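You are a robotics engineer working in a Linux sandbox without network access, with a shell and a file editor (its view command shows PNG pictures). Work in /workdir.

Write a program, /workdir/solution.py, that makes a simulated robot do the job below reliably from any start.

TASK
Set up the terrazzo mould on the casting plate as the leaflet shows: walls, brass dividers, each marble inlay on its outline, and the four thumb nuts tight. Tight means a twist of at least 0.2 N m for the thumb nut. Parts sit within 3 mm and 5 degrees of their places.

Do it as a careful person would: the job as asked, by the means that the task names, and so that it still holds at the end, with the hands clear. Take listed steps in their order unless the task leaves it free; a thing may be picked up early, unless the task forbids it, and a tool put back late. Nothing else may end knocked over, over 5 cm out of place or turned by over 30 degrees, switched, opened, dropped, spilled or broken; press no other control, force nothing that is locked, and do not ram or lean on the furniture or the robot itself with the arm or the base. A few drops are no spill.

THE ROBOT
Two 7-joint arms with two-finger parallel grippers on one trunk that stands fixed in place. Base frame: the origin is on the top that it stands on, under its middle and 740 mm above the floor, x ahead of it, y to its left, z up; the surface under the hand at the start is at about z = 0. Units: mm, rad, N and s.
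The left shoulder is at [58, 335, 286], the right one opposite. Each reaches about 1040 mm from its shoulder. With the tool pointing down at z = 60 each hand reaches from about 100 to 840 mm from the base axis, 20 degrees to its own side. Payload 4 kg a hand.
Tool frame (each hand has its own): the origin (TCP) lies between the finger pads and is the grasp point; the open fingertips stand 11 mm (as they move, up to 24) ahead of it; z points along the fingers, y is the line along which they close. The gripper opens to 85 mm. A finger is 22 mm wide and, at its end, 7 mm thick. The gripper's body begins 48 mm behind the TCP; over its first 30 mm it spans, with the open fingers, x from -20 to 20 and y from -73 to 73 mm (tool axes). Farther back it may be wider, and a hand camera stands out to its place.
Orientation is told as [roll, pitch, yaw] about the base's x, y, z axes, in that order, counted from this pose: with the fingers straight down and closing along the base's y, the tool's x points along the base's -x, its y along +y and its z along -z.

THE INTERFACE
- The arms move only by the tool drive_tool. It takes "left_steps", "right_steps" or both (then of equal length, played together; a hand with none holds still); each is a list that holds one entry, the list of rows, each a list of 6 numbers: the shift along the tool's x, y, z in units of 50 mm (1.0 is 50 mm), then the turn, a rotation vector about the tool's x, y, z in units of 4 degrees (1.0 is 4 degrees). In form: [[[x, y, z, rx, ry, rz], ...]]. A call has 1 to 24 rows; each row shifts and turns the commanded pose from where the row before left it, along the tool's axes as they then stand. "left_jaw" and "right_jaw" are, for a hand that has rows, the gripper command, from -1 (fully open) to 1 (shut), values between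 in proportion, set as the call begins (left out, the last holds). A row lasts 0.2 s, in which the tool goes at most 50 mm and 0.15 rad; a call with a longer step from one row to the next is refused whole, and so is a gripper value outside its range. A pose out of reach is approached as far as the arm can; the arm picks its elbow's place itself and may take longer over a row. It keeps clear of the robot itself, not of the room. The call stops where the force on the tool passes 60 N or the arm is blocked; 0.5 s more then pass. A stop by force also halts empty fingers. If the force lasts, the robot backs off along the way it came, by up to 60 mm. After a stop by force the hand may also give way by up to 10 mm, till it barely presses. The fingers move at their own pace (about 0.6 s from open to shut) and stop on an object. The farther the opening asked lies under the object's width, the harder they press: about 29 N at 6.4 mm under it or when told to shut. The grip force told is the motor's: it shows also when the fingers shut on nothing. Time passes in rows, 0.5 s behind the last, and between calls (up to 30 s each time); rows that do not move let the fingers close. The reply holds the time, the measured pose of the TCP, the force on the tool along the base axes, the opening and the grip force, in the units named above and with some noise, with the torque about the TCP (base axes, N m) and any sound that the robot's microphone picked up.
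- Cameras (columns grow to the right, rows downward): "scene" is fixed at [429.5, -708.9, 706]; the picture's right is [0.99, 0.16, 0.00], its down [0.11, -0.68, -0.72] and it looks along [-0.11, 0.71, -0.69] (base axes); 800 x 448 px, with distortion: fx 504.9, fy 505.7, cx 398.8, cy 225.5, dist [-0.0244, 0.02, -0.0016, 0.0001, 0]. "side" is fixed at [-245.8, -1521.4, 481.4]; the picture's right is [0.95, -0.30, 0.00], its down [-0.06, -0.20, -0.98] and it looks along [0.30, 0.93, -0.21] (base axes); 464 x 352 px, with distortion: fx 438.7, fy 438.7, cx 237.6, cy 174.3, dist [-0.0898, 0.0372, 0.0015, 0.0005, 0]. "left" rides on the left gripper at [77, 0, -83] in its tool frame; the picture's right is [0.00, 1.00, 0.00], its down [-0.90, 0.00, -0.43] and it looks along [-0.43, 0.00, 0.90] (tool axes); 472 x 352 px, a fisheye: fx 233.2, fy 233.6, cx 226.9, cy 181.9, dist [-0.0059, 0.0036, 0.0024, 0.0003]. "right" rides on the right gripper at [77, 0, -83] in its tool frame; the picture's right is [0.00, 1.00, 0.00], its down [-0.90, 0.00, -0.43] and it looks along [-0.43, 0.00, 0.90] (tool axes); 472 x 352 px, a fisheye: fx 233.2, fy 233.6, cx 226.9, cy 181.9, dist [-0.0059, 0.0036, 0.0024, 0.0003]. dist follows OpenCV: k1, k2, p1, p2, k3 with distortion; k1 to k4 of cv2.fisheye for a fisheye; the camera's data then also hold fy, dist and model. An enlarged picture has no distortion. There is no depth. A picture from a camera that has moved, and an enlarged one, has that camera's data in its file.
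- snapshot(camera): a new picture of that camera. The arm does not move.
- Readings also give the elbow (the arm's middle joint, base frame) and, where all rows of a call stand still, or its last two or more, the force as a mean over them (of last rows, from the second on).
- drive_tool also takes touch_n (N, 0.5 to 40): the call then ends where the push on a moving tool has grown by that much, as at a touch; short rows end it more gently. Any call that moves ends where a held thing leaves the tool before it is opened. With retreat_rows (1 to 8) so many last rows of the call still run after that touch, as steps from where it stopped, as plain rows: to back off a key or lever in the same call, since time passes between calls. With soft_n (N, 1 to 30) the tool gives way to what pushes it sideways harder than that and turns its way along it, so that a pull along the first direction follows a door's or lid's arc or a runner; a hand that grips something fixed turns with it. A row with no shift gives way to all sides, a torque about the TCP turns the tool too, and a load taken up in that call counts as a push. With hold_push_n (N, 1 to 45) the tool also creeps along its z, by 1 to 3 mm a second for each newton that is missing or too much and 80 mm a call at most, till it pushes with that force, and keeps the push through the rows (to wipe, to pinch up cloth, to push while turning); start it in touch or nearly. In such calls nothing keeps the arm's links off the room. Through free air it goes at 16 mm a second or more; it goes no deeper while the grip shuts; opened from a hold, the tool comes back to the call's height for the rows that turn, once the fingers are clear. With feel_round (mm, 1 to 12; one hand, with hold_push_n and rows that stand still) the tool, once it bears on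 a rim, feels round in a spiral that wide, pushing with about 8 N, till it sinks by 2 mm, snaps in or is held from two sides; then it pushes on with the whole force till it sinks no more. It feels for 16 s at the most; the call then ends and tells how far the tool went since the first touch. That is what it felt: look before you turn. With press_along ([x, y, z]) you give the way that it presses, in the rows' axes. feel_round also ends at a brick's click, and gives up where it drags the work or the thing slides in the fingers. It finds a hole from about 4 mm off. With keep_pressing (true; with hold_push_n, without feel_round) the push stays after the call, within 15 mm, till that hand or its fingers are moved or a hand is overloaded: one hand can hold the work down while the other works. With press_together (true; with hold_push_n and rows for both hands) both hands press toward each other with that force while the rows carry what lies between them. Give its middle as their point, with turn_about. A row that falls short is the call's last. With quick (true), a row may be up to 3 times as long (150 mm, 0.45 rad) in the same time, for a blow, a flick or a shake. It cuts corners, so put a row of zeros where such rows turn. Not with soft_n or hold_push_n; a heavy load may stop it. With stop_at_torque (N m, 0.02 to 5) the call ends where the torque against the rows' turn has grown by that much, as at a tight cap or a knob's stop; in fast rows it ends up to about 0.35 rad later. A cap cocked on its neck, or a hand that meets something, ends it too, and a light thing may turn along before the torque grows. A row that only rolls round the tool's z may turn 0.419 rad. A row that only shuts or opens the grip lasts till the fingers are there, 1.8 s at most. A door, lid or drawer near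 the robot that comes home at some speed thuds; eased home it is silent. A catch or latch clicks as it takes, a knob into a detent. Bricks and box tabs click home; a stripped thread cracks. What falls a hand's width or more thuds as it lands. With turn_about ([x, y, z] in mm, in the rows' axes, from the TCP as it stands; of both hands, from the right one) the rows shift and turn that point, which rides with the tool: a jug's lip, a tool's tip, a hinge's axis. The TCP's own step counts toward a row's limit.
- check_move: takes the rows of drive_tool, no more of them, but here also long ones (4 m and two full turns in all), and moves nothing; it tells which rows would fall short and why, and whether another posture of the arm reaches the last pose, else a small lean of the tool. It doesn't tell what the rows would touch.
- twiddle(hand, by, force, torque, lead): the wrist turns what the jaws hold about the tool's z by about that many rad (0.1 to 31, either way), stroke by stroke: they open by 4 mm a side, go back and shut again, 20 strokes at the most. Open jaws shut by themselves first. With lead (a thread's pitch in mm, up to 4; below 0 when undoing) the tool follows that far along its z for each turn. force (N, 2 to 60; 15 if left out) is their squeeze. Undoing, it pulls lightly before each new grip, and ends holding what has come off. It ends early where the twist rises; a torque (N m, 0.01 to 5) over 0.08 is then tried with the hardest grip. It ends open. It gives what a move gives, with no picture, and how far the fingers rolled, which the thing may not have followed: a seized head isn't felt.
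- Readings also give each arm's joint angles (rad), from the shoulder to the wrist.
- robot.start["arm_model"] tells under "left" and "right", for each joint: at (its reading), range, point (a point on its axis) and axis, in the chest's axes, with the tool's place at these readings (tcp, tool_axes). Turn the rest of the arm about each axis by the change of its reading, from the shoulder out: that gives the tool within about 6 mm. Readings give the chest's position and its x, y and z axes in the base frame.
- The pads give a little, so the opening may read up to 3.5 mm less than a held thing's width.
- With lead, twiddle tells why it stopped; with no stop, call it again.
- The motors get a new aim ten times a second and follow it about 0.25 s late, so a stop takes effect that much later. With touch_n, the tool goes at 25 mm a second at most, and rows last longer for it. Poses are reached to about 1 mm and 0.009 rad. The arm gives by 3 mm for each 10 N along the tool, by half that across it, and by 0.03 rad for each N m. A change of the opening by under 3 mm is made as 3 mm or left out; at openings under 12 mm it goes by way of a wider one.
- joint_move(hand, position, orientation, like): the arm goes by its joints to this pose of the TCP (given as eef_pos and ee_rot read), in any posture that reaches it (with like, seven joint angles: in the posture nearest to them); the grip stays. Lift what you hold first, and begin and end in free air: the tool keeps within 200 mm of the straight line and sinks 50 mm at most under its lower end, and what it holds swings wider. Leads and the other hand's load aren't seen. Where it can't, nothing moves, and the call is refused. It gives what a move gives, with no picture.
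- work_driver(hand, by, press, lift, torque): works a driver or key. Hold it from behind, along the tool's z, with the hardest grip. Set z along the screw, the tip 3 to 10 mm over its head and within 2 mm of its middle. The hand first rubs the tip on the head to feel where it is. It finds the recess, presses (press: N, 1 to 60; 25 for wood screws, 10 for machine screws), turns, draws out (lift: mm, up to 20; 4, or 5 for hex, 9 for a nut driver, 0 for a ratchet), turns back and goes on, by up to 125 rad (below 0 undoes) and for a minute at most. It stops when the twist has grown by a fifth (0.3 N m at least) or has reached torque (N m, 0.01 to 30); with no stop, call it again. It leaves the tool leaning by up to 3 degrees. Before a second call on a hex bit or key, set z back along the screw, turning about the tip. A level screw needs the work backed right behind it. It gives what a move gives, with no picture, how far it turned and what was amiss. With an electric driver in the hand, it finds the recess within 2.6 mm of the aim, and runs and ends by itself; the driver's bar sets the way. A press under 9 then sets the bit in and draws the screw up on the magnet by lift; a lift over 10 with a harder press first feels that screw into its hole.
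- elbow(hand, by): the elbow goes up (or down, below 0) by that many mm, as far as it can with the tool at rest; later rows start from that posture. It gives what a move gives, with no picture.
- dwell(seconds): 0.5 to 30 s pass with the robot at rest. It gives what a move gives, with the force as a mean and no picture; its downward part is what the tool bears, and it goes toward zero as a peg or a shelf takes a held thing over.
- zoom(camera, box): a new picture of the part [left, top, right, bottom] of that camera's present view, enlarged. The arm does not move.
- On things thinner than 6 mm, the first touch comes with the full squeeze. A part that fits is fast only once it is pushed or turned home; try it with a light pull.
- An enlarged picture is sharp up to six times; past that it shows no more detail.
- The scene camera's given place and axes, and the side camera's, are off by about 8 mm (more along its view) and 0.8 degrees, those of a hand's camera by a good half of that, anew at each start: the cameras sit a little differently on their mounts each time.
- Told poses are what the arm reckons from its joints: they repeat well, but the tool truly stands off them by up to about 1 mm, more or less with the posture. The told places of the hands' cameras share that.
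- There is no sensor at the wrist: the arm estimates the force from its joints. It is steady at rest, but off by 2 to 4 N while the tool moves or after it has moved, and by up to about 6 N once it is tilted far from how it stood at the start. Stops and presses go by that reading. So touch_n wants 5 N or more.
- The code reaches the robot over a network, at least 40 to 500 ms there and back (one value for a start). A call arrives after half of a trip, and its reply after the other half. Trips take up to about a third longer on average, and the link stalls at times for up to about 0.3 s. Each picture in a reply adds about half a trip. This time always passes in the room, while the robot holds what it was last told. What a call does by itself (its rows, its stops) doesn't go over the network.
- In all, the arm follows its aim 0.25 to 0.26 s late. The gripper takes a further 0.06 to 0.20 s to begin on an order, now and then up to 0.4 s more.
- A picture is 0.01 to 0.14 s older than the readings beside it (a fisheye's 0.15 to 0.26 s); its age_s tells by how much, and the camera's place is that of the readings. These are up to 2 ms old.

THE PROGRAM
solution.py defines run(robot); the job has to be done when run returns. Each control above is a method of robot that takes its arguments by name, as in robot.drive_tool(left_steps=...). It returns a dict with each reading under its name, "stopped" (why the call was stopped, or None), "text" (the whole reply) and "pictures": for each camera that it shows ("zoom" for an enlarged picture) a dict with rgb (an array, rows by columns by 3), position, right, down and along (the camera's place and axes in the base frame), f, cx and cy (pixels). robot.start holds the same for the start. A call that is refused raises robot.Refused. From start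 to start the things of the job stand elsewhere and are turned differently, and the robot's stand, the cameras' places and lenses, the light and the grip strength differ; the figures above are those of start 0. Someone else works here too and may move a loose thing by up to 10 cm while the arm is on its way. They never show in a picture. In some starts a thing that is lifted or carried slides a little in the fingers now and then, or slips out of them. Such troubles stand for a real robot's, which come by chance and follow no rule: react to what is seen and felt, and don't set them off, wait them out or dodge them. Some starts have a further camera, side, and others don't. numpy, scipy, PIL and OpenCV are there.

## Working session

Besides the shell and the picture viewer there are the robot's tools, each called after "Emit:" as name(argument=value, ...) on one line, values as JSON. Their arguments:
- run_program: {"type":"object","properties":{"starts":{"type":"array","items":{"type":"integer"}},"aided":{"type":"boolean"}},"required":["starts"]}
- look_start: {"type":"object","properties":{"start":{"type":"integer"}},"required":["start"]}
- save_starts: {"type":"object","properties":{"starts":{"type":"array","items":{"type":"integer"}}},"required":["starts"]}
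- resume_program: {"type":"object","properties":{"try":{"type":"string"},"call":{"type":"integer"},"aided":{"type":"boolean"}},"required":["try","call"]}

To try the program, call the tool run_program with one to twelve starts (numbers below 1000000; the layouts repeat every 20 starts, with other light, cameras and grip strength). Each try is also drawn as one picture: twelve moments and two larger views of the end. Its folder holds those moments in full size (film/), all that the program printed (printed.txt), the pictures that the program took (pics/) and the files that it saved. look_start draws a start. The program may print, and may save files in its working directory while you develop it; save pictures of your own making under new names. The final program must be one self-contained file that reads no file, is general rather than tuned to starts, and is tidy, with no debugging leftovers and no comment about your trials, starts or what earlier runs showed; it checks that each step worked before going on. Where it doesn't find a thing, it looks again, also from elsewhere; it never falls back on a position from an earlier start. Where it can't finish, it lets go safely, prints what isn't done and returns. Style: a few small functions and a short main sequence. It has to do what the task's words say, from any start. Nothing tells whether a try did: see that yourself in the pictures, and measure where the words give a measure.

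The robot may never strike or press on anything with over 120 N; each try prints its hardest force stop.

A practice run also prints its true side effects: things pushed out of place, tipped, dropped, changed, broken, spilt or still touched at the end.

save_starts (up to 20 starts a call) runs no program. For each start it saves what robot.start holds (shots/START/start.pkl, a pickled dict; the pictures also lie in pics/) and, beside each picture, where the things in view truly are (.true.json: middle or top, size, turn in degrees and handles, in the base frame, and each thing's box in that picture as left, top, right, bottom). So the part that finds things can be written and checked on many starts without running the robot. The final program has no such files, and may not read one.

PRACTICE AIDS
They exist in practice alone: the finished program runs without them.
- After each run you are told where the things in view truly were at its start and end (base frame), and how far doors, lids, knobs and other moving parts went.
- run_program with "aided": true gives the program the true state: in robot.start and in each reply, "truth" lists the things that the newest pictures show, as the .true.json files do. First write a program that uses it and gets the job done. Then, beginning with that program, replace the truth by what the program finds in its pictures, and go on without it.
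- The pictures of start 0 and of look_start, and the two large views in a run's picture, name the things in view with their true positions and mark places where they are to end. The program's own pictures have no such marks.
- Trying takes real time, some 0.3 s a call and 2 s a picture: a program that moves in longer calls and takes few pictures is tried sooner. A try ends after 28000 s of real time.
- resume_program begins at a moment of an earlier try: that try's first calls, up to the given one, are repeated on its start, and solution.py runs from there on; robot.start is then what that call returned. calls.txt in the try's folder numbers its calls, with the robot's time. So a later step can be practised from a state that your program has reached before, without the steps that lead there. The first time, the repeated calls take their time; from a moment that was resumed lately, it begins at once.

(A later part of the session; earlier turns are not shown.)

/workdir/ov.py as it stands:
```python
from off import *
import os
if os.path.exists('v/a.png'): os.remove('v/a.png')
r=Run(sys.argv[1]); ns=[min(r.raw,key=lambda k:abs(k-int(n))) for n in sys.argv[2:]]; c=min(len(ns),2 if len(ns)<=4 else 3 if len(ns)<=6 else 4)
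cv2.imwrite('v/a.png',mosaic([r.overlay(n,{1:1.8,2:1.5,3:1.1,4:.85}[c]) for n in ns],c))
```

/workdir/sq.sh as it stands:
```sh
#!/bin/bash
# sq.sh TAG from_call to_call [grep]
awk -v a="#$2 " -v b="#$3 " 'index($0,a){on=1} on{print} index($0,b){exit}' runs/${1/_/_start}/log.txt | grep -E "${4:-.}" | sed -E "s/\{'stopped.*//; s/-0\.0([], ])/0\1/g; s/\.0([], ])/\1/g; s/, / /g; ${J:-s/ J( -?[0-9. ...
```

```bash
cd /workdir && sed -n 240,400p runs/032_start70/log.txt | sed -E 's/ J -?[0-9].*[0-9]\.[0-9] / /; s/,//g' | cut -c1-200
```

```text
PUT end wall [-121.0 0.0] call 199 real 657
  approach
     #200 r 20  t409 [111.2 -630.2 320.6] F [1.6 0.1 -0.8] g 14.1    
  plan end wall left c29.0 off42 d12 p27 r24 o25 RELAY [668.3 44.8 0.0 0.0 -0.0 179.1]
     #202 l 1 {'left_jaw': -0.18} t410 [106.4 628.1 320.3] F [1.0 0.6 -0.1] g 50.0    
     #203 l 24  t416 [577.8 124.5 112.1] F [2.1 -0.2 -1.2] g 50.0    
     #204 l 3  t417 [570.5 84.0 102.7] F [2.4 0.7 -1.0] g 50.0    
     #205 l 2  t418 [571.0 83.2 103.7] F [1.2 0.8 -2.2] g 50.0    
    fit [206] end wall 0.89 [669.8 43.8 -0.0 -0.0 -0.0 179.3] d [-1.5 1.0 -0.0 -0.0 0.0 0.2] 
    fit [206] end wall 0.73 [669.8 43.7 -0.0 0.0 0.0 -0.7] d [1.5 -1.0 -0.0 0.0 -0.0 0.1] 
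    fit [206] thumb nut 0.83 [700.7 133.7 -0.0 -0.0 0.0 0.0] d [1.3 -0.3 0.0 -0.0 0.0 -0.0] 
  plan end wall left c30.1 off42 d6 p27 r24 o25 RELAY [669.8 43.8 -0.0 -0.0 -0.0 179.3]
  pick
     #208 l 1 {'left_jaw': 0.41} t430 [571.0 83.2 103.7] F [1.1 0.8 -2.1] g 25.3    
     #209 l 4  t432 [604.7 57.9 56.7] F [1.5 0.8 -1.4] g 25.3    
    fit [210] end wall 0.78 [670.0 43.5 -0.0 -0.0 -0.0 179.3] d [-0.2 0.2 0.0 -0.0 -0.0 0.0] 
    elsewhere 0.54
     #211 l 2  t433 [606.1 58.1 56.8] F [1.0 0.7 -1.2] g 25.3    
    settled [-0.4 0.1 -0.1 0.1 -0.1 -0.1]
     #212 l 8 {'touch_n': 11.2} t436 [614.8 50.8 41.6] F [1.4 0.1 0.1] g 25.3    
    settled [0.4 -0.3 0.7 0.1 -0.0 -0.1]
     #213 l 1 {'left_jaw': 1.0} t437 [615.2 50.7 42.8] F [3.3 1.0 2.5] g 10.1    
    fit [214] end wall 0.58 [670.4 42.6 0.0 0.5 -0.0 179.4] d [-0.5 0.1 -0.0 0.0 -0.0 0.2] 
     #215 l 4  t439 [604.9 57.9 57.5] F [1.2 -1.4 -3.2] g 10.1    
  set_down
     #216 l 10  t442 [505.0 86.6 83.1] F [2.1 0.0 -2.5] g 10.1    
     #217 l 2  t443 [504.2 87.2 62.0] F [1.4 -0.7 -2.1] g 10.1    
     #218 l 15 {'touch_n': 7.0} t446 [505.0 86.8 42.9] F [0.7 -0.7 -1.0] g 10.1   STOP in row 13 (left hand): touch 
     #219 l 1 {'left_jaw': 0.44} t447 [504.9 86.9 42.7] F [1.1 -0.6 -0.9] g 23.6    
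     #220 l 9  t450 [504.5 86.6 97.6] F [0.8 1.5 -3.7] g 23.6    
PUT end wall [-121.0 0.0] call 220 real 743
  approach
  plan end wall left c0.8 off0 d18 p0 r0 o25  [560.0 80.0 0.0 0.0 0.0 180.0]
     #222 l 1 {'left_jaw': -0.18} t451 [504.4 86.7 97.6] F [0.8 1.5 -3.8] g 49.6    
     #223 l 14  t454 [560.0 80.1 120.7] F [-0.8 1.6 0.2] g 49.6    
     #224 l 2  t456 [560.5 80.4 121.1] F [-0.1 -0.3 -0.8] g 49.6    
    fit [225] thumb nut 0.92 [452.5 32.1 0.0 0.0 0.0 -0.0] d [-1.0 -0.4 -0.0 0.0 -0.0 -0.0] 
    fit [225] end wall 0.40 [563.4 84.0 -0.0 0.0 -0.0 -177.9] d [-3.4 -4.0 -0.0 0.0 -0.0 2.1] 
    fit [225] end wall 0.41 [563.4 84.0 -0.0 0.0 0.0 2.2] d [3.4 4.0 -0.0 0.0 0.0 2.2] 
  plan end wall left c0.7 off0 d18 p0 r0 o25  [563.4 84.0 -0.0 0.0 0.0 2.2]
  pick
     #227 l 1 {'left_jaw': 0.41} t457 [560.5 80.3 121.2] F [-0.1 -0.2 -0.6] g 24.9    
     #228 l 3  t459 [563.4 84.4 61.2] F [0.3 1.0 0.8] g 24.9    
    fit [229] end wall 0.22 [565.9 84.7 -0.0 0.0 -0.0 2.2] d [2.5 0.6 0.0 -0.0 -0.0 -0.0] 
    elsewhere 0.40
  DOUBT ('end wall' 1.0 [563 84 0 0 0 2] '')
  !! the end wall isn't where it was call 229
  free_hands
     #230 l 10  t462 [563.5 84.0 116.1] F [-0.1 0.1 -1.3] g 24.9    
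 LOOK_FOR end wall [563.4 84.0 -0.0]
  look_closer [563.  84.  -0.] 170.75
     #231 l 19  t466 [563.3 84.0 170.5] F [2.0 0.4 0.2] g 24.9    
     #232 l 1 {'left_jaw': -1.0} t468 [563.3 84.0 170.4] F [2.1 0.4 0.2] g 85.1    
     #235 l 19  t473 [563.5 84.1 170.3] F [1.1 1.2 -1.0] g 85.1    
     #236 l 1 {'left_jaw': -1.0} t473 [563.5 84.1 170.1] F [1.1 1.2 -1.2] g 85.1    
     #239 l 19  t478 [563.1 83.7 170.1] F [0.0 0.4 -0.1] g 85.1    
     #240 l 1 {'left_jaw': -1.0} t479 [563.1 83.8 170.2] F [-0.1 0.5 0.0] g 85.1    
  checked [233 234 237 238 241 242] 
  found end wall [233 234 237 238 241 242] [('end wall/0' 0.85 [560 76 0 0 0 2] '')] next [('end wall/0' 0.86 [560 76 0 0 0 -178]) ('end wall/0' 0.83 [560 76 -1 1 0 -178])]
PUT end wall [-121.0 0.0] call 242 real 795
  approach
  plan end wall/0 left c4.7 off-3 d6 p12 r0 o43 RELAY [560.3 76.1 -0.0 0.0 -0.0 2.1]
     #244 l 1 {'left_jaw': -0.18} t495 [563.1 83.7 170.1] F [-0.1 0.4 0.0] g 50.4    
     #245 l 20  t500 [534.5 75.8 111.4] F [1.8 0.7 0.2] g 50.4    
     #246 l 2  t501 [534.8 74.8 111.5] F [1.8 0.9 -0.2] g 50.4    
    fit [247] end wall/0 0.91 [560.3 75.7 -0.0 0.0 -0.0 2.1] d [-0.0 -0.4 0.0 0.0 -0.0 0.0] 
    fit [247] end wall/0 0.73 [560.3 75.7 -0.0 0.0 -0.0 2.1] d [-0.0 0.0 0.0 0.0 0.0 0.0] 
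  plan end wall/0 left c4.1 off-3 d6 p12 r0 o43 RELAY [560.3 75.7 -0.0 0.0 -0.0 2.1]
  pick
     #249 l 1 {'left_jaw': -0.0} t503 [534.8 74.9 111.5] F [1.8 0.9 -0.2] g 42.4    
     #250 l 3  t504 [544.8 75.2 58.8] F [0.9 1.3 0.2] g 42.4    
    fit [251] end wall/0 0.90 [560.8 75.9 -0.0 0.0 -0.0 2.0] d [0.5 0.2 -0.0 -0.0 -0.0 -0.1] 
    elsewhere 0.63
     #252 l 2  t505 [546.3 75.0 59.9] F [0.4 -0.4 -1.7] g 42.4    
    settled [-0.4 -0.4 0.4 0.1 -0.0 0.2]
     #253 l 13 {'touch_n': 11.2} t509 [552.8 75.0 26.8] F [0.9 0.8 0.4] g 42.4    
     #254 l 2  t510 [552.9 75.7 26.9] F [0.6 0.1 0.6] g 42.4    
    settled [-0.1 0.1 0.5 -0.2 0.3 0.2]
     #255 l 1 {'left_jaw': 1.0} t511 [553.0 75.8 27.0] F [1.8 0.0 0.2] g 27.9    
    fit [256] end wall/0 0.91 [560.8 75.8 -0.0 0.1 -0.0 2.1] d [0.0 -0.3 -0.0 -0.0 -0.0 -0.1] 
     #257 l 6  t513 [545.9 76.1 59.3] F [1.0 0.1 -1.2] g 27.9    
  hand_over
     #259 l 20  t518 [323.4 8.4 214.7] F [3.0 0.2 -2.0] g 27.9    
     #260 l 2  t519 [323.8 8.0 215.2] F [2.5 0.5 -2.0] g 27.9    
    settled [0.3 0.2 0.1 -0.1 0.1 -0.1]
     #261 r 1 {'right_jaw': 0.2} t520 [111.4 -630.2 320.5] F [1.7 0.2 -1.0] g 34.0    
     #262 r 21  t525 [348.4 -86.7 268.3] F [3.2 1.4 1.7] g 34.0    
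     #263 l 1 {'left_jaw': 1.0} t526 [323.8 8.0 215.2] F [2.4 0.6 -1.9] g 27.9    
     #264 r 10  t528 [361.6 -38.2 219.0] F [2.7 2.0 0.0] g 34.0    
    settled [0.1 0.2 -0.3 -0.0 0.0 0.0]
     #265 r 1 {'right_jaw': 1.0} t530 [361.6 -38.2 218.9] F [2.7 1.8 0.1] g 10.1    
     #266 l 1 {'left_jaw': -0.13} t531 [323.8 7.9 215.1] F [1.9 0.6 -1.4] g 48.5    
     #267 l 6  t533 [322.6 58.2 263.5] F [2.2 0.8 -1.8] g 48.5    
     #268 l 22  t538 [110.0 630.5 317.5] F [2.7 0.6 -0.2] g 48.5    
  set_in
     #269 r 24  t543 [342.1 -32.0 135.6] F [0.3 2.1 0.4] g 10.1    
     #270 r 11  t546 [343.5 -29.2 104.6] F [0.2 0.6 -1.4] g 10.1    
     #271 r 2  t547 [343.6 -30.0 104.8] F [0.4 0.3 -1.5] g 10.1    
    held 272 end wall 0.68 [384.5 -29.2 63.3 -0.2 0.2 -179.9] d [0.1 -0.4 -0.8 0.0 0.0 0.2] 
    fit [272] mould 0.80 [385.2 -149.4 15.0 0.0 -0.0 -89.9] d [-1.0 0.6 0.0 0.0 -0.0 0.1] 
     #273 r 2  t549 [343.9 -29.2 88.2] F [0.5 -1.5 0.1] g 10.1    
    held 274 end wall 0.72 [384.9 -28.6 46.1 0.1 0.7 -179.9] d [-0.4 -0.0 -0.3 0.0 1.0 -0.0] 
    fit [274] mould 0.82 [384.9 -149.8 15.0 0.0 -0.0 -90.0] d [-0.6 0.3 0.0 0.0 -0.0 -0.0] 
     #275 r 2  t550 [344.7 -29.2 89.3] F [-0.1 -1.5 -0.6] g 10.1    
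    settled [0.2 -0.2 -0.3 -0.1 0.3 0.1]
     #276 r 10 {'touch_n': 7.0} t553 [344.9 -29.2 77.4] F [0.0 -0.1 -0.5] g 10.1    
    settled [0.3 -0.2 0.8 -0.1 -0.2 0.2]
     #277 r 14 {'touch_n': 7.0} t556 [344.8 -29.0 57.0] F [1.1 -0.4 0.0] g 10.1   STOP in row 14 (right hand): touch 
     #278 r 1 {'right_jaw': 0.68} t558 [344.9 -28.9 57.0] F [1.4 -0.1 -1.0] g 13.7    
     #279 r 9  t560 [345.3 -29.2 112.0] F [3.9 -0.9 -1.9] g 13.7    
  inspect
    fit [280] mould 0.79 [385.0 -149.9 15.0 -0.0 -0.0 -90.0] d [-0.5 0.4 -0.0 -0.0 -0.0 0.0] 
    fit [280] end wall 0.83 [386.0 -28.5 15.0 0.0 -0.0 -179.7] d [-1.0 -0.4 0.0 0.0 0.0 0.2] 
  look_closer [ 385. -150.   15.] 170
     #281 r 24  t566 [373.3 -99.8 145.8] F [0.9 -2.2 -2.3] g 13.7    
     #282 r 19  t570 [384.3 -149.8 169.3] F [0.9 -0.7 -1.3] g 13.7    
     #283 r 1 {'right_jaw': -1.0} t572 [384.3 -149.8 169.2] F [1.0 -0.7 -1.3] g 85.1    
     #286 r 19  t577 [384.6 -150.2 169.1] F [-0.6 0.8 0.5] g 84.7    
     #287 r 1 {'right_jaw': -1.0} t578 [384.6 -150.2 169.0] F [-0.7 0.9 0.5] g 84.7    
     #290 r 19  t583 [384.6 -149.8 170.4] F [0.4 -0.2 -1.2] g 84.7    
     #291 r 1 {'right_jaw': -1.0} t584 [384.6 -149.8 170.5] F [0.4 -0.3 -1.2] g 84.7    
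  checked [284 285 288 289 292 293] si 0.78 0.1; si 0.76 0.5; en 0.84 0.4; en 0.86 0.4;
PUT long divider [0.0 0.0] call 293 real 928
  approach
  plan long divider right c1.2 off0 d18 p0 r0 o18  [385.8 -379.8 6.0 -0.0 -0.0 0.2]
     #295 r 1 {'right_jaw': -0.18} t587 [384.6 -149.8 170.5] F [0.5 -0.3 -1.3] g 50.0    
     #296 r 19  t591 [385.4 -380.2 158.1] F [1.7 0.1 -1.9] g 50.0    
     #297 r 2  t592 [385.9 -379.3 158.2] F [1.5 0.1 -2.6] g 50.0    
    fit [298] long divider 0.87 [385.2 -379.9 6.0 -0.0 -0.0 0.3] d [-0.7 -0.1 -0.0 -0.0 0.0 0.1] 
    fit [298] short divider 0.93 [385.5 -459.9 6.0 -0.0 0.0 0.2] d [0.7 -0.2 0.0 -0.0 0.0 -0.2] 
    fit [298] short divider 0.93 [385.4 -419.9 6.0 -0.0 -0.0 0.2] d [1.8 0.6 0.0 -0.0 0.0 1.0] 
    fit [298] short divider 0.92 [385.7 -499.7 6.0 -0.0 0.0 0.3] d [0.6 -0.0 0.0 -0.0 0.0 -0.2] 
  plan long divider right c0.6 off0 d18 p0 r0 o18  [385.2 -379.9 6.0 -0.0 -0.0 0.3]
  pick
     #300 r 1 {'right_jaw': 0.58} t594 [385.9 -379.3 158.1] F [1.4 0.1 -2.6] g 18.1    
     #301 r 5  t596 [384.7 -379.8 67.9] F [0.9 -0.4 -1.2] g 18.1    
    fit [302] long divider 0.87 [385.1 -380.1 6.0 -0.0 -0.0 0.2] d [-0.1 -0.2 0.0 0.0 -0.0 -0.1] 
    elsewhere 0.72
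    settled [0.4 0.3 -0.1 -0.0 0.2 -0.0]
     #303 r 12 {'touch_n': 11.2} t599 [385.1 -380.0 35.7] F [1.2 1.1 -2.0] g 18.1    
    settled [-0.0 0.1 -0.3 -0.0 0.2 -0.1]
     #304 r 1 {'right_jaw': 1.0} t601 [385.3 -380.0 35.7] F [0.7 0.3 -1.2] g 2.9    
    fit [305] long divider 0.64 [385.5 -380.4 6.0 -0.1 0.0 0.3] d [0.4 -0.3 0.0 0.0 0.0 0.2] 
     #306 r 5  t603 [385.3 -379.9 67.7] F [2.0 -0.1 -2.2] g 2.9    
  set_in
     #307 r 20  t607 [384.9 -150.2 94.0] F [1.8 -1.4 -1.6] g 2.9    
     #308 r 2  t608 [384.8 -150.2 93.5] F [2.1 -1.0 -1.2] g 2.9    
    held 309 long divider 0.59 [384.5 -150.5 63.9 0.1 -0.2 -89.7] d [0.0 -0.0 0.1 -0.0 0.0 0.1] 
    fit [309] mould 0.92 [384.6 -149.9 15.0 0.0 0.0 -89.8] d [-0.4 0.0 -0.0 0.0 0.0 0.2] 
     #310 r 2  t610 [384.7 -150.3 76.5] F [2.5 0.2 -1.8] g 2.9    
    held 311 long divider 0.63 [384.3 -150.5 46.8 -0.1 0.1 -90.1] d [0.0 0.0 -0.0 -0.0 0.0 -0.0] 
    fit [311] mould 0.91 [384.8 -150.3 15.0 -0.0 0.0 -89.8] d [-0.1 0.2 -0.0 -0.0 0.0 0.2] 
     #312 r 2  t611 [385.6 -149.3 76.5] F [1.7 -0.1 -2.0] g 2.9    
     #313 r 2  t612 [384.8 -149.8 77.1] F [1.5 -0.3 -2.1] g 2.9    
    settled [0.2 -0.3 0.4 0.1 0.1 0.2]
     #314 r 10 {'touch_n': 7.0} t615 [385.0 -150.1 63.7] F [2.1 -1.6 -3.1] g 2.9    
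     #315 r 2  t616 [385.0 -150.1 63.4] F [2.0 -1.4 -3.2] g 2.9    
    settled [-0.1 -0.1 -0.3 0.1 0.1 0.1]
     #316 r 13 {'touch_n': 7.0} t619 [385.7 -150.4 44.6] F [1.1 -1.8 -1.2] g 2.9   STOP in row 12 (right hand): touch 
     #317 r 1 {'right_jaw': 0.69} t620 [384.9 -150.6 44.5] F [0.8 -1.3 -1.0] g 12.7    
     #318 r 9  t623 [384.8 -150.3 99.7] F [-0.1 -1.6 -0.3] g 12.7    
```

View /workdir/runs/032_start70/film.png

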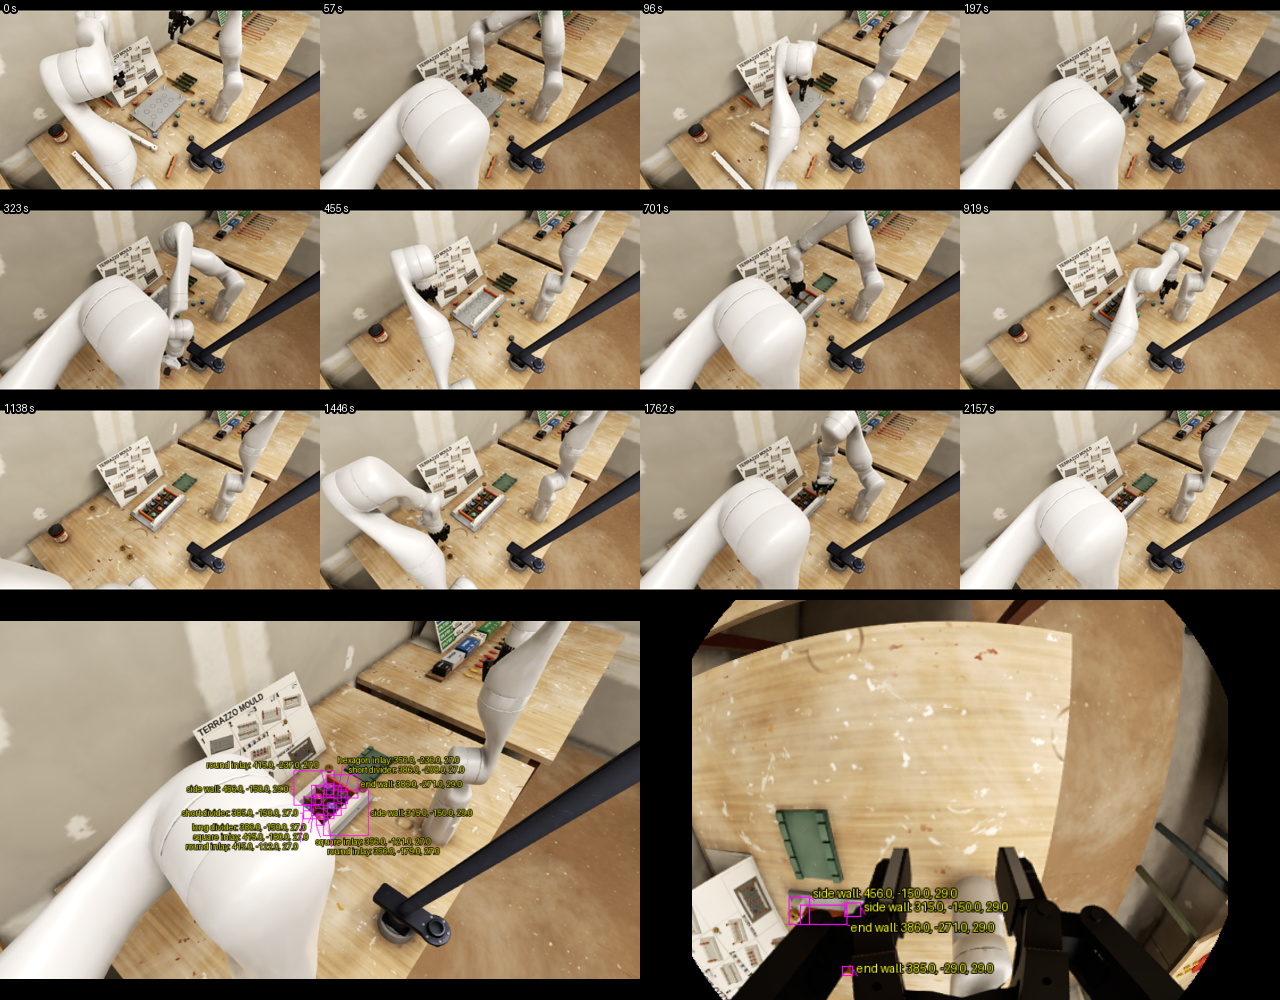

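```bash
cd /workdir && python ov.py 032_70 210 214 225 247 251 280 >/dev/null; grep -l "r-\?[12][24] o" runs/*/log.txt; grep -h "plan .* r-\?[12][24] o" runs/0[123]*/log.txt | cut -c1-120 | head -30
```

```text
runs/013_start10/log.txt
runs/017_start18/log.txt
runs/020_start50/log.txt
runs/032_start70/log.txt
  plan left c26.6 off41 d3 p58 r12 o25 RELAY [668.2, 44.9, 0.0, 0.0, 0.0, 179.2]
  plan end wall left c23.0 off41 d7 p58 r12 o25 RELAY [218.8, 207.2, -0.0, -0.0, -0.0, 99.8]
  plan end wall left c26.7 off41 d3 p58 r12 o25 RELAY [668.2, 44.5, 0.0, 0.0, -0.0, 179.1]
  plan end wall left c29.0 off42 d12 p27 r24 o25 RELAY [668.3, 44.8, 0.0, 0.0, -0.0, 179.1]
  plan end wall left c30.1 off42 d6 p27 r24 o25 RELAY [669.8, 43.8, -0.0, -0.0, -0.0, 179.3]
```

View /workdir/v/a.png

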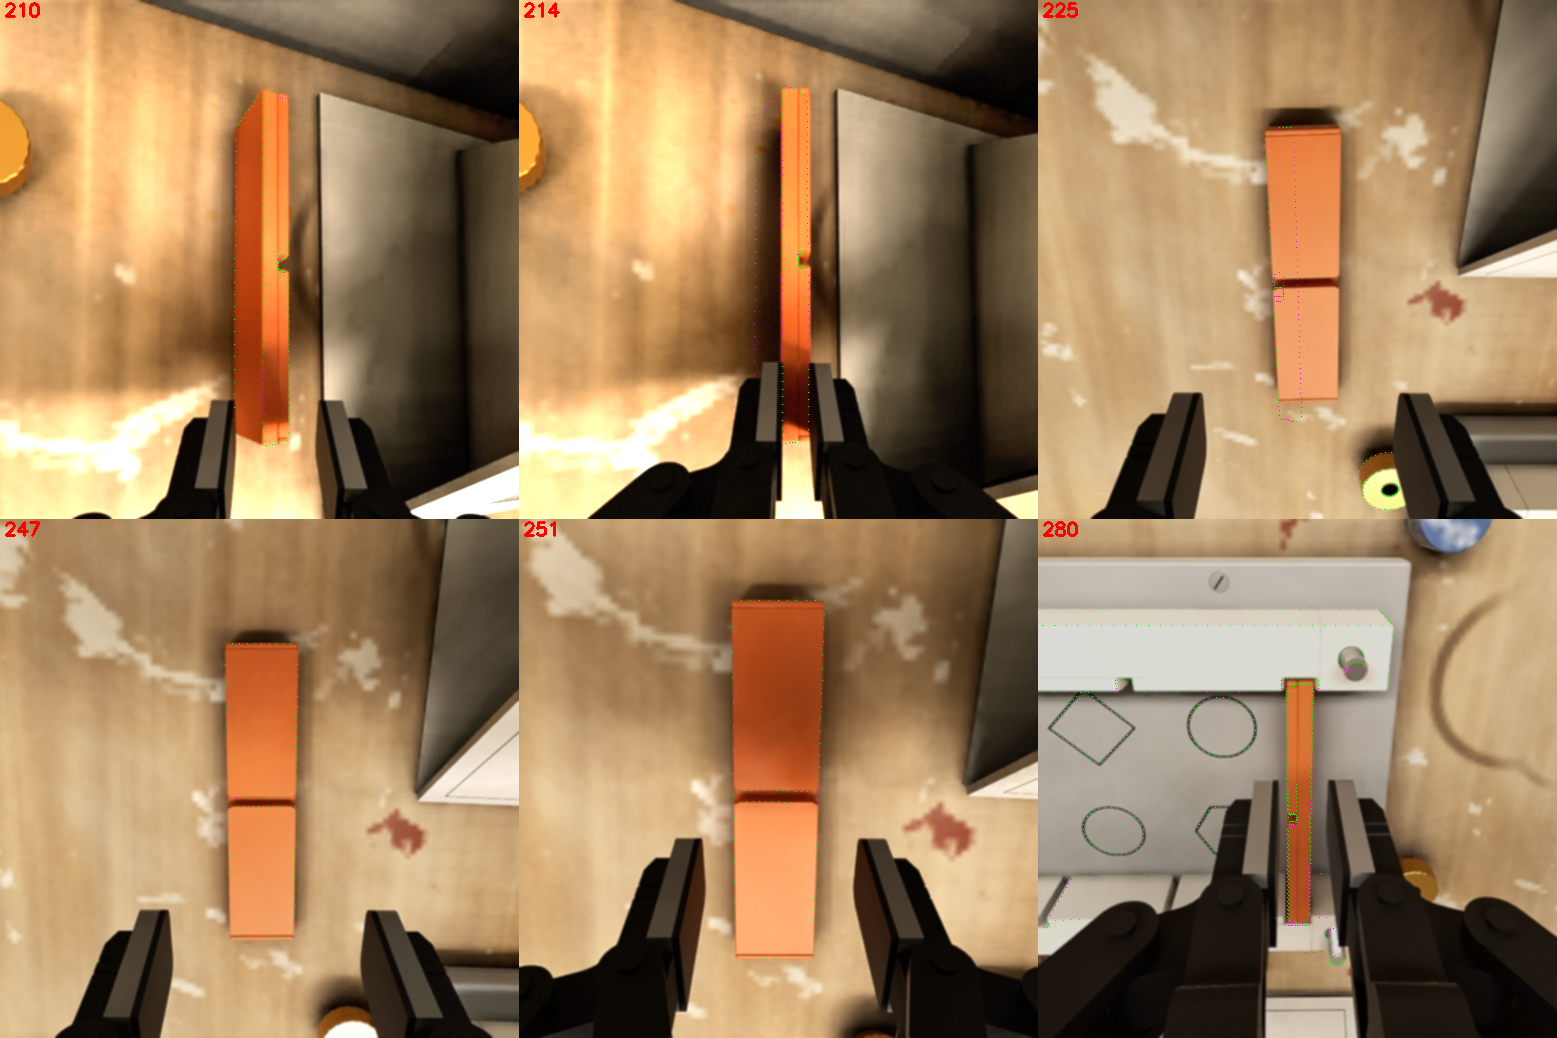

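```bash
cd /workdir && J=";" ./sq.sh 032_61 118 192 | grep -v "fit \[" | cut -c1-210
```

```text
(no output)
```

```bash
cd /workdir && ./sq.sh 032_62 708 752 | cut -c1-260; echo; ./sq.sh 032_61 655 675 | cut -c1-200; echo;  ./sq.sh 032_69 668 690 | cut -c1-200
```

```text
#708 l 2  t1184 [264.6 -144.8 60.1] F [-0.8 -1.7 -0.4] g 41.1
settled [-0.2 0.5 0 0 -0.2 0.2]
#709 l 12 {'touch_n': 11.2} t1188 [264.7 -144.5 29.1] F [-1.4 -0.9 1.7] g 41.1
settled [-0.1 0.2 -0.5 -0.3 0 -0.3]
#710 l 1 {'left_jaw': 1.0} t1189 [264.7 -144.5 29] F [-1.6 -0.8 1.9] g 25.5
fit [711] green round inlay 0.77 [264.6 -144.4 0 0.3 0 179.7] d [0.2 -0.3 0 0 0 0]
#712 l 5  t1191 [264.4 -144.4 59.9] F [-1.9 -1.3 -1.6] g 25.5
set_in
#713 l 24  t1196 [355.8 -112.8 93.6] F [-0.1 -2.3 0.8] g 0   STOP 23 (left hand): the held thing left the tool
!! the green round inlay slipped out call 713
free_hands
#714 l 5  t1198 [355.9 -112.8 115] F [-1.6 -2 -1.2] g 0
LOOK_FOR green round inlay [355.6 -113 64.6]
look_closer [ 356. -113.   65.] 146.5
#715 l 13  t1201 [355.8 -112.6 146.6] F [-1.3 -3.3 -0.3] g 0
#716 l 1 {'left_jaw': -1.0} t1202 [355.8 -112.7 146.7] F [-1.3 -3.4 -0.2] g 84.7
#719 l 19  t1208 [356.2 -113 147.5] F [-0.7 -1.7 -0.8] g 84.7
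#720 l 1 {'left_jaw': -1.0} t1208 [356.2 -112.9 147.2] F [-0.6 -1.7 -0.8] g 84.7
#723 l 24  t1214 [356.2 -112.9 147.2] F [-2.7 -0.4 -1.1] g 84.7
#724 l 6  t1216 [356.1 -113 146.8] F [-1.6 -2.9 -0.1] g 84.7
#725 l 1 {'left_jaw': -1.0} t1217 [356.1 -113 147] F [-1.6 -2.9 -0.2] g 84.7
checked [717 718 721 722 726 727] si 0.86 0.3; si 0.79 0.3; en 0.84 0.1; lo 0.74 0.1; sh 0.90 0.2; sh 0.76 0.2
found green round inlay [717 718 721 722 726 727] [('green round inlay' 0.91 [358 -113 15 0 0 0] '')] next [('
PUT green round inlay [-87 -29] call 727 real 1743
approach
DOUBT ('green round inlay' 0.91 [358 -113 15 0 0 0] '')
DRAG ('green round inlay' 0.91 [358 -113 15 0 0 0] '') [-3. -0.  0.]
#728 l 24  t1253 [445.7 462.6 242.9] F [-1.3 -2.3 0.6] g 84.7
#729 l 20  t1258 [111.3 631.1 318.5] F [-0.4 -1.4 -1.1] g 84.7
#730 r 1 {'right_jaw': 1.0} t1259 [111.1 -630 321.7] F [0.9 1.1 0.1] g 0
#731 r 23  t1264 [357.4 -112.2 92.2] F [0.9 1.8 -0.7] g 0
#732 r 2  t1265 [358 -112.5 74.3] F [-0.8 2.7 1.4] g 0
#733 r 2  t1266 [358.3 -112.5 72.4] F [-1 0.8 1.8] g 0
#734 r 2  t1268 [358.2 -112.3 71.4] F [-0.9 1.2 1.9] g 0
settled [0.3 0.3 0.5 0.1 0 0.2]
#735 r 14 {'touch_n': 7.0} t1270 [358.2 -112.3 62.4] F [-0.1 1.9 1.1] g 0   STOP 10
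#736 r 3 {'hold_push_n': 8.0} t1271 [357.6 -112.5 62.5] F [1.8 2.4 5.9] g 0
#737 r 8  t1274 [355.7 -112.8 99.4] F [-0.3 1.7 -1.6] g 0
!! the fingers can't get at the green round inlay call 737
free_hands
#738 r 4  t1275 [355.4 -112.6 114.3] F [1.3 1.4 -0.8] g 0
LOOK_FOR green round inlay [355.5 -112.6 15]
look_closer [ 355. -113.   15.] 146.5
#739 r 19  t1280 [356 -113.1 147.4] F [-0.4 2.4 -0.6] g 0
#740 r 1 {'right_jaw': -1.0} t1281 [356 -113.2 147.3] F [-0.5 2.4 -0.7] g 85.3
#743 r 19  t1286 [355.3 -112.7 146.6] F [1.5 0.5 -0.7] g 85.3
#744 r 1 {'right_jaw': -1.0} t1287 [355.3 -112.7 146.8] F [1.6 0.5 -0.8] g 85.3
#747 r 19  t1292 [355.9 -113.3 147.4] F [-0.9 1.8 0.9] g 85.3
#748 r 1 {'right_jaw': -1.0} t1293 [355.9 -113.3 147.4] F [-0.9 1.7 0.7] g 85.3
checked [741 742 745 746 749 750] si 0.83 0.3; si 0.76 0.3; en 0.82 0.2; lo 0.93 0.0; sh 0.80 0.2; sh 0.77 0.2
found green round inlay [741 742 745 746 749 750] [('green round inlay' 1 [355 -113 15 0 0 90] '')] next [('gr
look_closer [ 384. -200.   15.] 170
#751 r 24  t1307 [378.8 -175.7 163.6] F [-0.9 1.8 -2] g 85.3
#752 r 11  t1310 [383.9 -199.8 170.4] F [-1.5 1.4 -0.6] g 85.3

#655 r 1 {'right_jaw': -0.18} t1184 [357.8 -28.3 112.6] F [0.8 0.2 -2.3] g 50.4
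#656 r 16  t1188 [383.2 -474.7 86.4] F [0.5 1 -2.3] g 50.4
#657 r 2  t1189 [384.3 -474.6 86.3] F [0.4 1.5 -1.9] g 50.4
fit [658] red square inlay 0.82 [382.9 -474.1 0 0 0 34.3] d [-0.3 1.2 0 0 0 0.3]
plan red square inlay right c2.6 off0 d18 p0 r0 o39  [382.9 -474.1 0 0 0 34.3]
pick
#660 r 1 {'right_jaw': 0.08} t1191 [384.2 -474.7 86.3] F [0.4 1.4 -1.9] g 39.2
#661 r 2  t1192 [382.7 -474.4 60.4] F [2.1 0.4 -2] g 39.2
fit [662] red square inlay 0.88 [382.7 -474.4 0 0 0 34.3] d [-0.4 -0.2 0 0 0 -0.1]
settled [-0.1 0 0.1 0.1 0 0.3]
#663 r 12 {'touch_n': 11.2} t1196 [382.9 -474.7 29.6] F [1.3 -0.4 -2.9] g 39.2
settled [-0.1 -0.3 -0.1 0.1 0 0.3]
#664 r 1 {'right_jaw': 1.0} t1197 [382.9 -474.6 29.8] F [-0.3 0.3 -2.7] g 24.1
fit [665] red square inlay 0.85 [383.3 -475.4 0 -0.1 0 34.8] d [-0.1 -0.8 0 0 0 0.8]
#666 r 5  t1200 [382.6 -473.8 60.3] F [0.6 0 -1.9] g 24.1
set_in
#667 r 22  t1205 [414.3 -29.2 96.2] F [0.7 0.3 -2.8] g 24.1
#668 r 2  t1206 [415.3 -29.4 93.7] F [0.5 -0.3 -2.3] g 24.1
held 669 red square inlay 0.55 [414.7 -29.8 53.5 -0.2 0 -44.9] d [0 0.3 -10.4 0 0 0.3]
!! the red square inlay isn't seen upright in the hand call 669
free_hands
#670 r 5  t1208 [415.8 -29.1 114.6] F [-0.7 0.5 -2.9] g 24.1
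set_down
#671 r 11  t1212 [200.4 -38.7 69.5] F [0 0.2 -2.3] g 24.1
#672 r 2  t1213 [201.1 -40.7 49.6] F [1 1 -1.3] g 24.1
#673 r 15 {'touch_n': 7.0} t1215 [200.9 -39.8 41.4] F [0.6 1.2 -0.5] g 24.1   STOP 6
#674 r 1 {'right_jaw': 0.12} t1216 [200.9 -39.8 41.4] F [0.6 1.4 -0.9] g 37.4
#675 r 9  t1219 [200.9 -40.7 95.9] F [2 2.2 -2.3] g 37.4
```

```bash
cd /workdir && awk '/#12[5-9] /{p=1} /#19[3-9] /{exit} p' runs/032_start61/log.txt | grep -v "fit \[\|settled" | sed -E 's/,//g; s/ F \[[^]]*\]//' | cut -c1-250; awk '/#67[0-9] /{p=1} /#69[0-9] /{exit} p' runs/032_start69/log.txt | grep "held\|fit \[\|!!" | cut -c1-160
```

```text
     #125 l 2  t265 [371.7 233.5 60.0] g 39.2 J -0.1 0.6 -0.6 2.2 0.6 0.5 -0.9    
     #126 l 10 {'touch_n': 11.2} t268 [372.4 234.1 33.8] g 39.2 J -0.0 0.6 -0.5 2.2 0.7 0.4 -1.0    
     #127 l 1 {'left_jaw': 1.0} t269 [372.6 234.2 34.0] g 24.1 J -0.0 0.6 -0.5 2.2 0.7 0.4 -1.0    
     #129 l 5  t272 [371.9 233.8 61.0] g 0.0 J -0.1 0.6 -0.5 2.2 0.6 0.5 -0.9   STOP in row 5 (left hand): the held thing left the tool 
  !! the side wall slipped out call 129
  free_hands
     #130 l 11  t275 [371.8 233.7 115.3] g 0.0 J -0.2 0.4 -0.7 2.2 0.4 0.7 -0.7    
 LOOK_FOR side wall [371.9 234.0 27.0]
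  look_closer [372. 234.  27.] 216.5
     #131 l 18  t279 [372.1 233.4 215.5] g 0.0 J -0.7 0.6 -1.5 2.0 0.7 1.2 1.1    
     #132 l 1 {'left_jaw': -1.0} t281 [372.1 233.4 215.5] g 84.7 J -0.7 0.6 -1.5 2.0 0.7 1.2 1.1    
     #135 l 24  t287 [197.6 606.9 303.6] g 84.7 J -2.0 0.1 -1.0 1.8 0.1 1.3 0.1    
     #136 l 7  t289 [111.0 630.5 321.9] g 84.7 J -2.2 0.0 -0.8 1.8 0.0 1.3 -0.2    
     #137 l 17  t294 [373.0 235.4 215.5] g 84.7 J -0.6 0.4 -1.2 2.0 0.4 1.1 -0.8    
     #138 l 1 {'left_jaw': -1.0} t295 [373.0 235.7 215.7] g 84.7 J -0.6 0.4 -1.2 2.0 0.4 1.1 -0.8    
     #141 l 18  t300 [111.2 631.4 318.8] g 84.7 J -2.2 0.0 -0.8 1.8 0.0 1.3 -0.2    
     #142 l 18  t304 [371.6 233.4 215.0] g 84.7 J -0.5 0.3 -1.0 2.0 0.3 1.0 -2.7    
     #143 l 1 {'left_jaw': -1.0} t305 [371.6 233.6 215.1] g 84.7 J -0.5 0.3 -1.0 2.0 0.3 1.0 -2.7    
  checked [133 134 139 140 144 145] si 0.77 0.1;
  found side wall [133 134 139 140 144 145] [('side wall/1' 0.93 [373 250 0 0 0 179] '')] next [('side wall/1' 0.93 [373 250 0 0 0 -1]) ('side wall/1' 0.89 [373 250 0 0 0 179])]
PUT side wall [0.0 70.0] call 145 real 608
  approach
  plan side wall/1 left c2.5 off-3 d13 p-12 r0 o43 RELAY [373.1 249.7 -0.0 -0.0 0.0 179.2]
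     #147 l 1 {'left_jaw': -0.18} t338 [371.1 233.5 214.9] g 50.0 J -0.5 0.3 -1.0 2.0 0.3 1.0 -2.7    
     #148 l 20  t342 [381.3 249.9 175.6] g 50.0 J -0.6 0.9 -1.5 1.9 0.7 1.4 -1.1    
     #149 l 2  t344 [381.1 248.7 174.4] g 50.0 J -0.6 0.9 -1.5 1.9 0.7 1.4 -1.1    
     #151 l 22  t349 [108.6 630.5 318.9] g 50.0 J -2.5 0.7 -1.9 1.8 0.7 1.6 -1.1    
  UNWIND
     #152 l joint_move0 {'position': [108.6 630.5 318.9] 'orientation': [0.003 -0.003 -1.567] 'like': [-1.4142824081679417 0.0 0.0 1.794 0.0 1.632 -0.16031474542860155]} t355 [109.1 630.8 318.6] g 50.0 J -1.5 0.0 -0.1 1.8 -0.0 1.3 -0.2    
  plan side wall/0 left c1.9 off-3 d13 p-12 r0 o43 RELAY [373.2 249.5 0.0 -0.0 0.0 179.2]
     #154 l 1 {'left_jaw': -0.18} t356 [109.1 630.7 318.6] g 50.0 J -1.5 0.0 -0.1 1.8 -0.0 1.3 -0.2    
     #155 l 22  t362 [380.7 248.8 176.3] g 50.0 J -0.3 0.5 -0.7 1.9 0.3 1.1 -0.5    
     #156 l 2  t363 [380.8 249.9 175.3] g 50.0 J -0.3 0.5 -0.7 1.9 0.3 1.1 -0.5    
  plan side wall/0 left c1.9 off-3 d13 p-12 r0 o43 RELAY [372.7 249.8 -0.0 -0.0 0.0 179.2]
  pick
     #159 l 1 {'left_jaw': -0.0} t365 [380.8 249.8 175.5] g 42.7 J -0.3 0.5 -0.7 1.9 0.3 1.1 -0.5    
     #160 l 5  t367 [380.6 249.6 58.8] g 42.7 J -0.2 0.7 -0.6 2.0 0.5 0.8 -0.7    
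    elsewhere 0.60
     #162 l 10 {'touch_n': 11.2} t370 [381.5 249.9 34.4] g 42.7 J -0.2 0.7 -0.6 2.0 0.5 0.7 -0.7    
     #163 l 2  t371 [380.4 249.8 34.3] g 42.7 J -0.2 0.7 -0.6 2.0 0.5 0.7 -0.7    
     #164 l 1 {'left_jaw': 1.0} t373 [380.4 249.8 34.3] g 28.0 J -0.2 0.7 -0.6 2.0 0.5 0.7 -0.7    
     #166 l 5  t375 [381.4 249.5 60.2] g 28.0 J -0.2 0.7 -0.6 2.0 0.4 0.8 -0.7    
  hand_over
     #168 l 24  t381 [377.3 36.5 192.0] g 28.0 J -0.4 0.6 -1.3 2.1 0.8 0.5 0.6    
     #169 l 13  t385 [322.5 -64.6 215.4] g 28.0 J 0.4 0.3 -0.4 2.3 1.1 -0.3 1.2    
     #170 r 1 {'right_jaw': -0.13} t386 [111.1 -630.5 317.1] g 48.3 J -1.2 -0.0 0.2 1.8 -0.0 1.3 -0.2    
     #171 r 21  t391 [384.6 -148.6 268.7] g 48.3 J -0.5 0.3 -0.5 2.1 -0.8 1.1 0.5    
     #172 l 1 {'left_jaw': 1.0} t392 [322.5 -64.5 215.3] g 28.0 J 0.4 0.3 -0.4 2.3 1.1 -0.3 1.2    
     #173 r 10  t395 [384.2 -99.1 218.3] g 47.9 J -0.4 0.4 -0.5 2.1 -0.9 0.8 0.6    
     #174 r 2  t396 [384.4 -99.2 218.5] g 47.9 J -0.4 0.4 -0.5 2.1 -0.9 0.8 0.6    
     #175 r 1 {'right_jaw': 1.0} t398 [384.7 -99.0 218.6] g 24.1 J -0.4 0.4 -0.5 2.1 -0.9 0.8 0.6    
     #176 l 1 {'left_jaw': -0.13} t399 [322.4 -64.4 215.1] g 48.3 J 0.4 0.3 -0.4 2.3 1.0 -0.3 1.2    
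     #177 l 6  t401 [307.6 -15.8 263.6] g 48.3 J 0.1 0.0 -0.5 2.3 1.7 -0.4 0.5    
     #178 l 24  t406 [398.6 455.2 298.4] g 48.3 J -0.5 -0.0 0.0 2.0 2.9 -0.9 -2.1    
     #179 l 20  t414 [140.9 627.6 321.5] g 48.3 J -3.0 -0.1 -1.6 1.8 3.0 -1.3 -3.0    {'left hand out of reach approached as far as the arm can': 'row 17 (row 17: joint 1 7 at its end (1 is at the shoulder); short by 9.0 mm and 0.052 rad)'}
  !! the arm fell short call 179
  UNWIND
  !! joint_move was refused: it found no way there; nothing moved call 179
  free_hands
     #180 l 4  t415 [133.2 628.6 322.4] g 48.3 J -3.1 -0.2 -1.5 1.8 2.9 -1.3 -2.9    {'left hand out of reach approached as far as the arm can': 'row 1 (row 1: joint 1 at its end (1 is at the shoulder); short by 8.0 mm and 0.052 rad)'}
  !! the arm fell short call 180
  UNWIND
  !! joint_move was refused: it found no way there; nothing moved call 180
  free_hands
     #181 l 4  t417 [122.8 628.0 322.6] g 48.3 J -3.1 -0.1 -1.5 1.8 3.0 -1.3 -3.0    {'left hand out of reach approached as far as the arm can': 'row 2 (row 2: joint 1 7 at its end (1 is at the shoulder); short by 12.0 mm and 0.07 rad)'}
  !! the arm fell short call 181
  UNWIND
  !! joint_move was refused: it found no way there; nothing moved call 181
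  free_hands
  UNWIND
     #182 l joint_move0 {'position': [122.8 628.0 322.6] 'orientation': [0.011 0.025 -1.632] 'like': [-1.370993310974243 0.0 0.0 1.803 0.0 1.328 -0.1384618340673137]} t429 [122.6 628.0 322.7] g 48.3 J -1.4 -0.0 -0.0 1.8 -0.0 1.3 -0.1    
  set_down
     #183 r 24  t437 [394.7 186.9 120.0] g 24.1 J 0.9 0.9 -0.0 1.1 -0.1 1.2 -0.9    
     #184 r 7  t439 [374.1 239.6 82.6] g 24.1 J 1.1 1.0 0.0 0.9 -0.0 1.2 -1.1    
     #185 r 2  t440 [374.6 239.0 60.6] g 24.1 J 1.1 1.0 0.0 1.0 -0.0 1.1 -1.1    
     #186 r 15 {'touch_n': 7.0} t444 [374.6 239.9 42.3] g 24.1 J 1.1 1.1 0.0 1.0 -0.0 1.1 -1.1   STOP in row 14 (right hand): touch 
     #187 r 1 {'right_jaw': 0.12} t445 [373.6 240.0 41.9] g 37.4 J 1.1 1.1 0.0 1.0 -0.0 1.1 -1.1    
     #188 r 9  t449 [374.0 240.1 95.8] g 37.4 J 1.1 1.0 0.0 0.9 -0.0 1.2 -1.1    
  look_closer [385. -99. 219.] 170
     #189 r 19  t453 [385.0 -98.1 170.7] g 37.4 J 1.1 0.4 0.6 1.9 -0.3 0.9 -2.4    
     #190 r 1 {'right_jaw': -1.0} t455 [385.1 -98.1 170.6] g 85.0 J 1.1 0.4 0.6 1.9 -0.3 0.9 -2.4    
    fit [677] thumb nut 0.62 [155.2, 59.2, 4.9, 1.0, -0.0, 0.1] d [1.0, 0.2, 0.0, -0.0, -0.0, 0.0] 
    held 682 thumb nut 0.54 [454.2, -288.6, 77.7, -0.2, 0.3, -90.0] d [-0.0, 0.1, -0.2, 0.0, -0.0, 0.0] 
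  !! the thumb nut isn't seen upright in the hand call 682
```

```bash
cd /workdir && for f in $(grep -l hand_over runs/*/log.txt); do awk -v f=$f '/hand_over/{p=1; n=0} p&&/jaw.: 1.0/{n++; sub(/ F \[[^]]*\]/,""); gsub(/,/,""); print substr(f,6,11), $0; if(n==2)p=0}' $f; done | sed -E "s/\{[^}]*\}//; s/ +/ /g" | cut -c1-110
```

```text
014_start11 #200 r 1 t386 [360.4 -74.8 214.7] g 27.9 
014_start11 #202 l 1 t390 [295.3 -43.8 216.6] g 9.9 
014_start16 #351 l 1 t622 [386.3 254.8 33.7] g 24.0 
014_start5/ #305 r 1 t661 [481.6 -315.6 23.9] g 24.1 {'stops so far': '1 the hardest at 60 N'}
014_start5/ #313 r 1 t681 [360.0 -77.7 214.3] g 24.1 {'stops so far': '1 the hardest at 60 N'}
014_start5/ #319 l 1 t691 [295.2 -46.6 213.0] g 2.9 {'stops so far': '1 the hardest at 60 N'}
014_start8/ #259 l 1 t467 [357.3 -58.3 214.9] g 28.1 
014_start8/ #262 r 1 t472 [303.1 -104.6 216.6] g 10.1 
014_start8/ #441 r 1 t815 [356.8 55.0 214.6] g 24.1 
014_start8/ #445 l 1 t821 [302.2 101.5 213.0] g 3.2 
017_start18 #228 l 1 t468 [370.2 56.3 181.9] g 0.0 
017_start18 #246 l 1 t501 [417.8 48.7 33.8] g 28.1 
017_start18 #266 l 1 t534 [470.8 52.3 34.9] g 28.1 
017_start18 #276 l 1 t552 [333.6 -59.9 214.9] g 28.1 
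017_start18 #282 r 1 t560 [297.0 -123.4 219.7] g 0.0 
019_start0/ #310 r 1 t590 [334.1 60.9 212.8] g 24.0 J -0.1 0.5 -1.0 2.3 0.4 -0.1 1.6 
019_start0/ #314 l 1 t596 [308.1 112.3 215.7] g 3.2 J -0.7 0.8 -1.3 2.0 -0.1 0.9 0.1 
019_start3/ #262 r 1 t493 [335.3 -7.2 212.2] g 24.0 J -0.5 0.6 -1.2 2.2 -0.5 0.3 -0.2 
019_start3/ #264 l 1 t497 [297.6 35.7 216.3] g 3.3 J -0.4 0.5 -0.9 2.2 -0.7 0.7 0.4 
020_start40 #447 r 1 t899 [334.6 60.7 212.3] g 23.9 J -0.2 0.6 -1.2 2.3 -0.8 -0.1 2.8 
020_start40 #449 l 1 t904 [307.7 112.7 216.5] g 3.2 J -0.4 0.5 -0.6 2.0 -0.6 1.1 0.7 
020_start40 #544 r 1 t1130 [334.3 60.5 212.2] g 23.9 J -0.3 0.8 -1.5 2.3 1.9 0.4 0.2 
020_start40 #547 l 1 t1135 [308.3 113.8 216.0] g 3.2 J 0.1 0.4 0.0 2.1 -0.8 1.2 0.9 
020_start43 #177 r 1 t344 [323.0 64.3 216.0] g 28.0 J 0.2 0.3 -0.7 2.3 0.9 -0.2 1.4 
020_start43 #179 l 1 t348 [384.6 98.8 218.6] g 24.0 J -0.6 0.4 -0.8 2.1 -0.8 0.7 0.5 
022_start43 #177 r 1 t345 [337.7 -76.0 215.0] g 28.0 J -0.5 0.5 -0.8 2.1 -0.6 0.8 0.3 
022_start43 #180 l 1 t351 [274.8 -41.6 218.8] g 24.0 J -0.2 0.4 -1.1 2.3 -1.2 0.2 0.5 
022_start43 #256 l 1 t530 [335.7 6.9 214.9] g 28.0 J -0.3 0.4 -0.9 2.2 -1.0 0.5 0.3 
022_start43 #259 r 1 t535 [285.2 -41.8 218.5] g 24.0 J -0.4 0.4 -0.8 2.2 -0.9 0.7 0.6 
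024_start63 #114 r 1 t261 [322.4 64.8 215.1] g 28.0 J 0.3 0.3 -0.6 2.3 1.0 -0.3 1.3 
024_start63 #116 l 1 t265 [384.9 98.7 219.1] g 24.1 J -0.5 0.4 -0.7 2.1 -0.8 0.7 0.5 
024_start63 #380 l 1 t802 [311.6 -61.0 216.1] g 24.1 J 0.4 0.3 -0.5 2.4 1.0 -0.3 1.2 
024_start63 #382 r 1 t806 [373.8 -96.0 216.2] g 2.8 J 0.0 0.3 -0.0 2.2 -1.0 0.9 0.7 
032_start61 #172 l 1 t392 [322.5 -64.5 215.3] g 28.0 J 0.4 0.3 -0.4 2.3 1.1 -0.3 1.2 
032_start61 #175 r 1 t398 [384.7 -99.0 218.6] g 24.1 J -0.4 0.4 -0.5 2.1 -0.9 0.8 0.6 
032_start70 #263 l 1 t526 [323.8 8.0 215.2] g 27.9 J -0.5 0.5 -1.1 2.3 -0.9 0.3 0.5 
032_start70 #265 r 1 t530 [361.6 -38.2 218.9] g 10.1 J -0.4 0.3 -0.8 2.3 -1.3 0.4 0.6 
```

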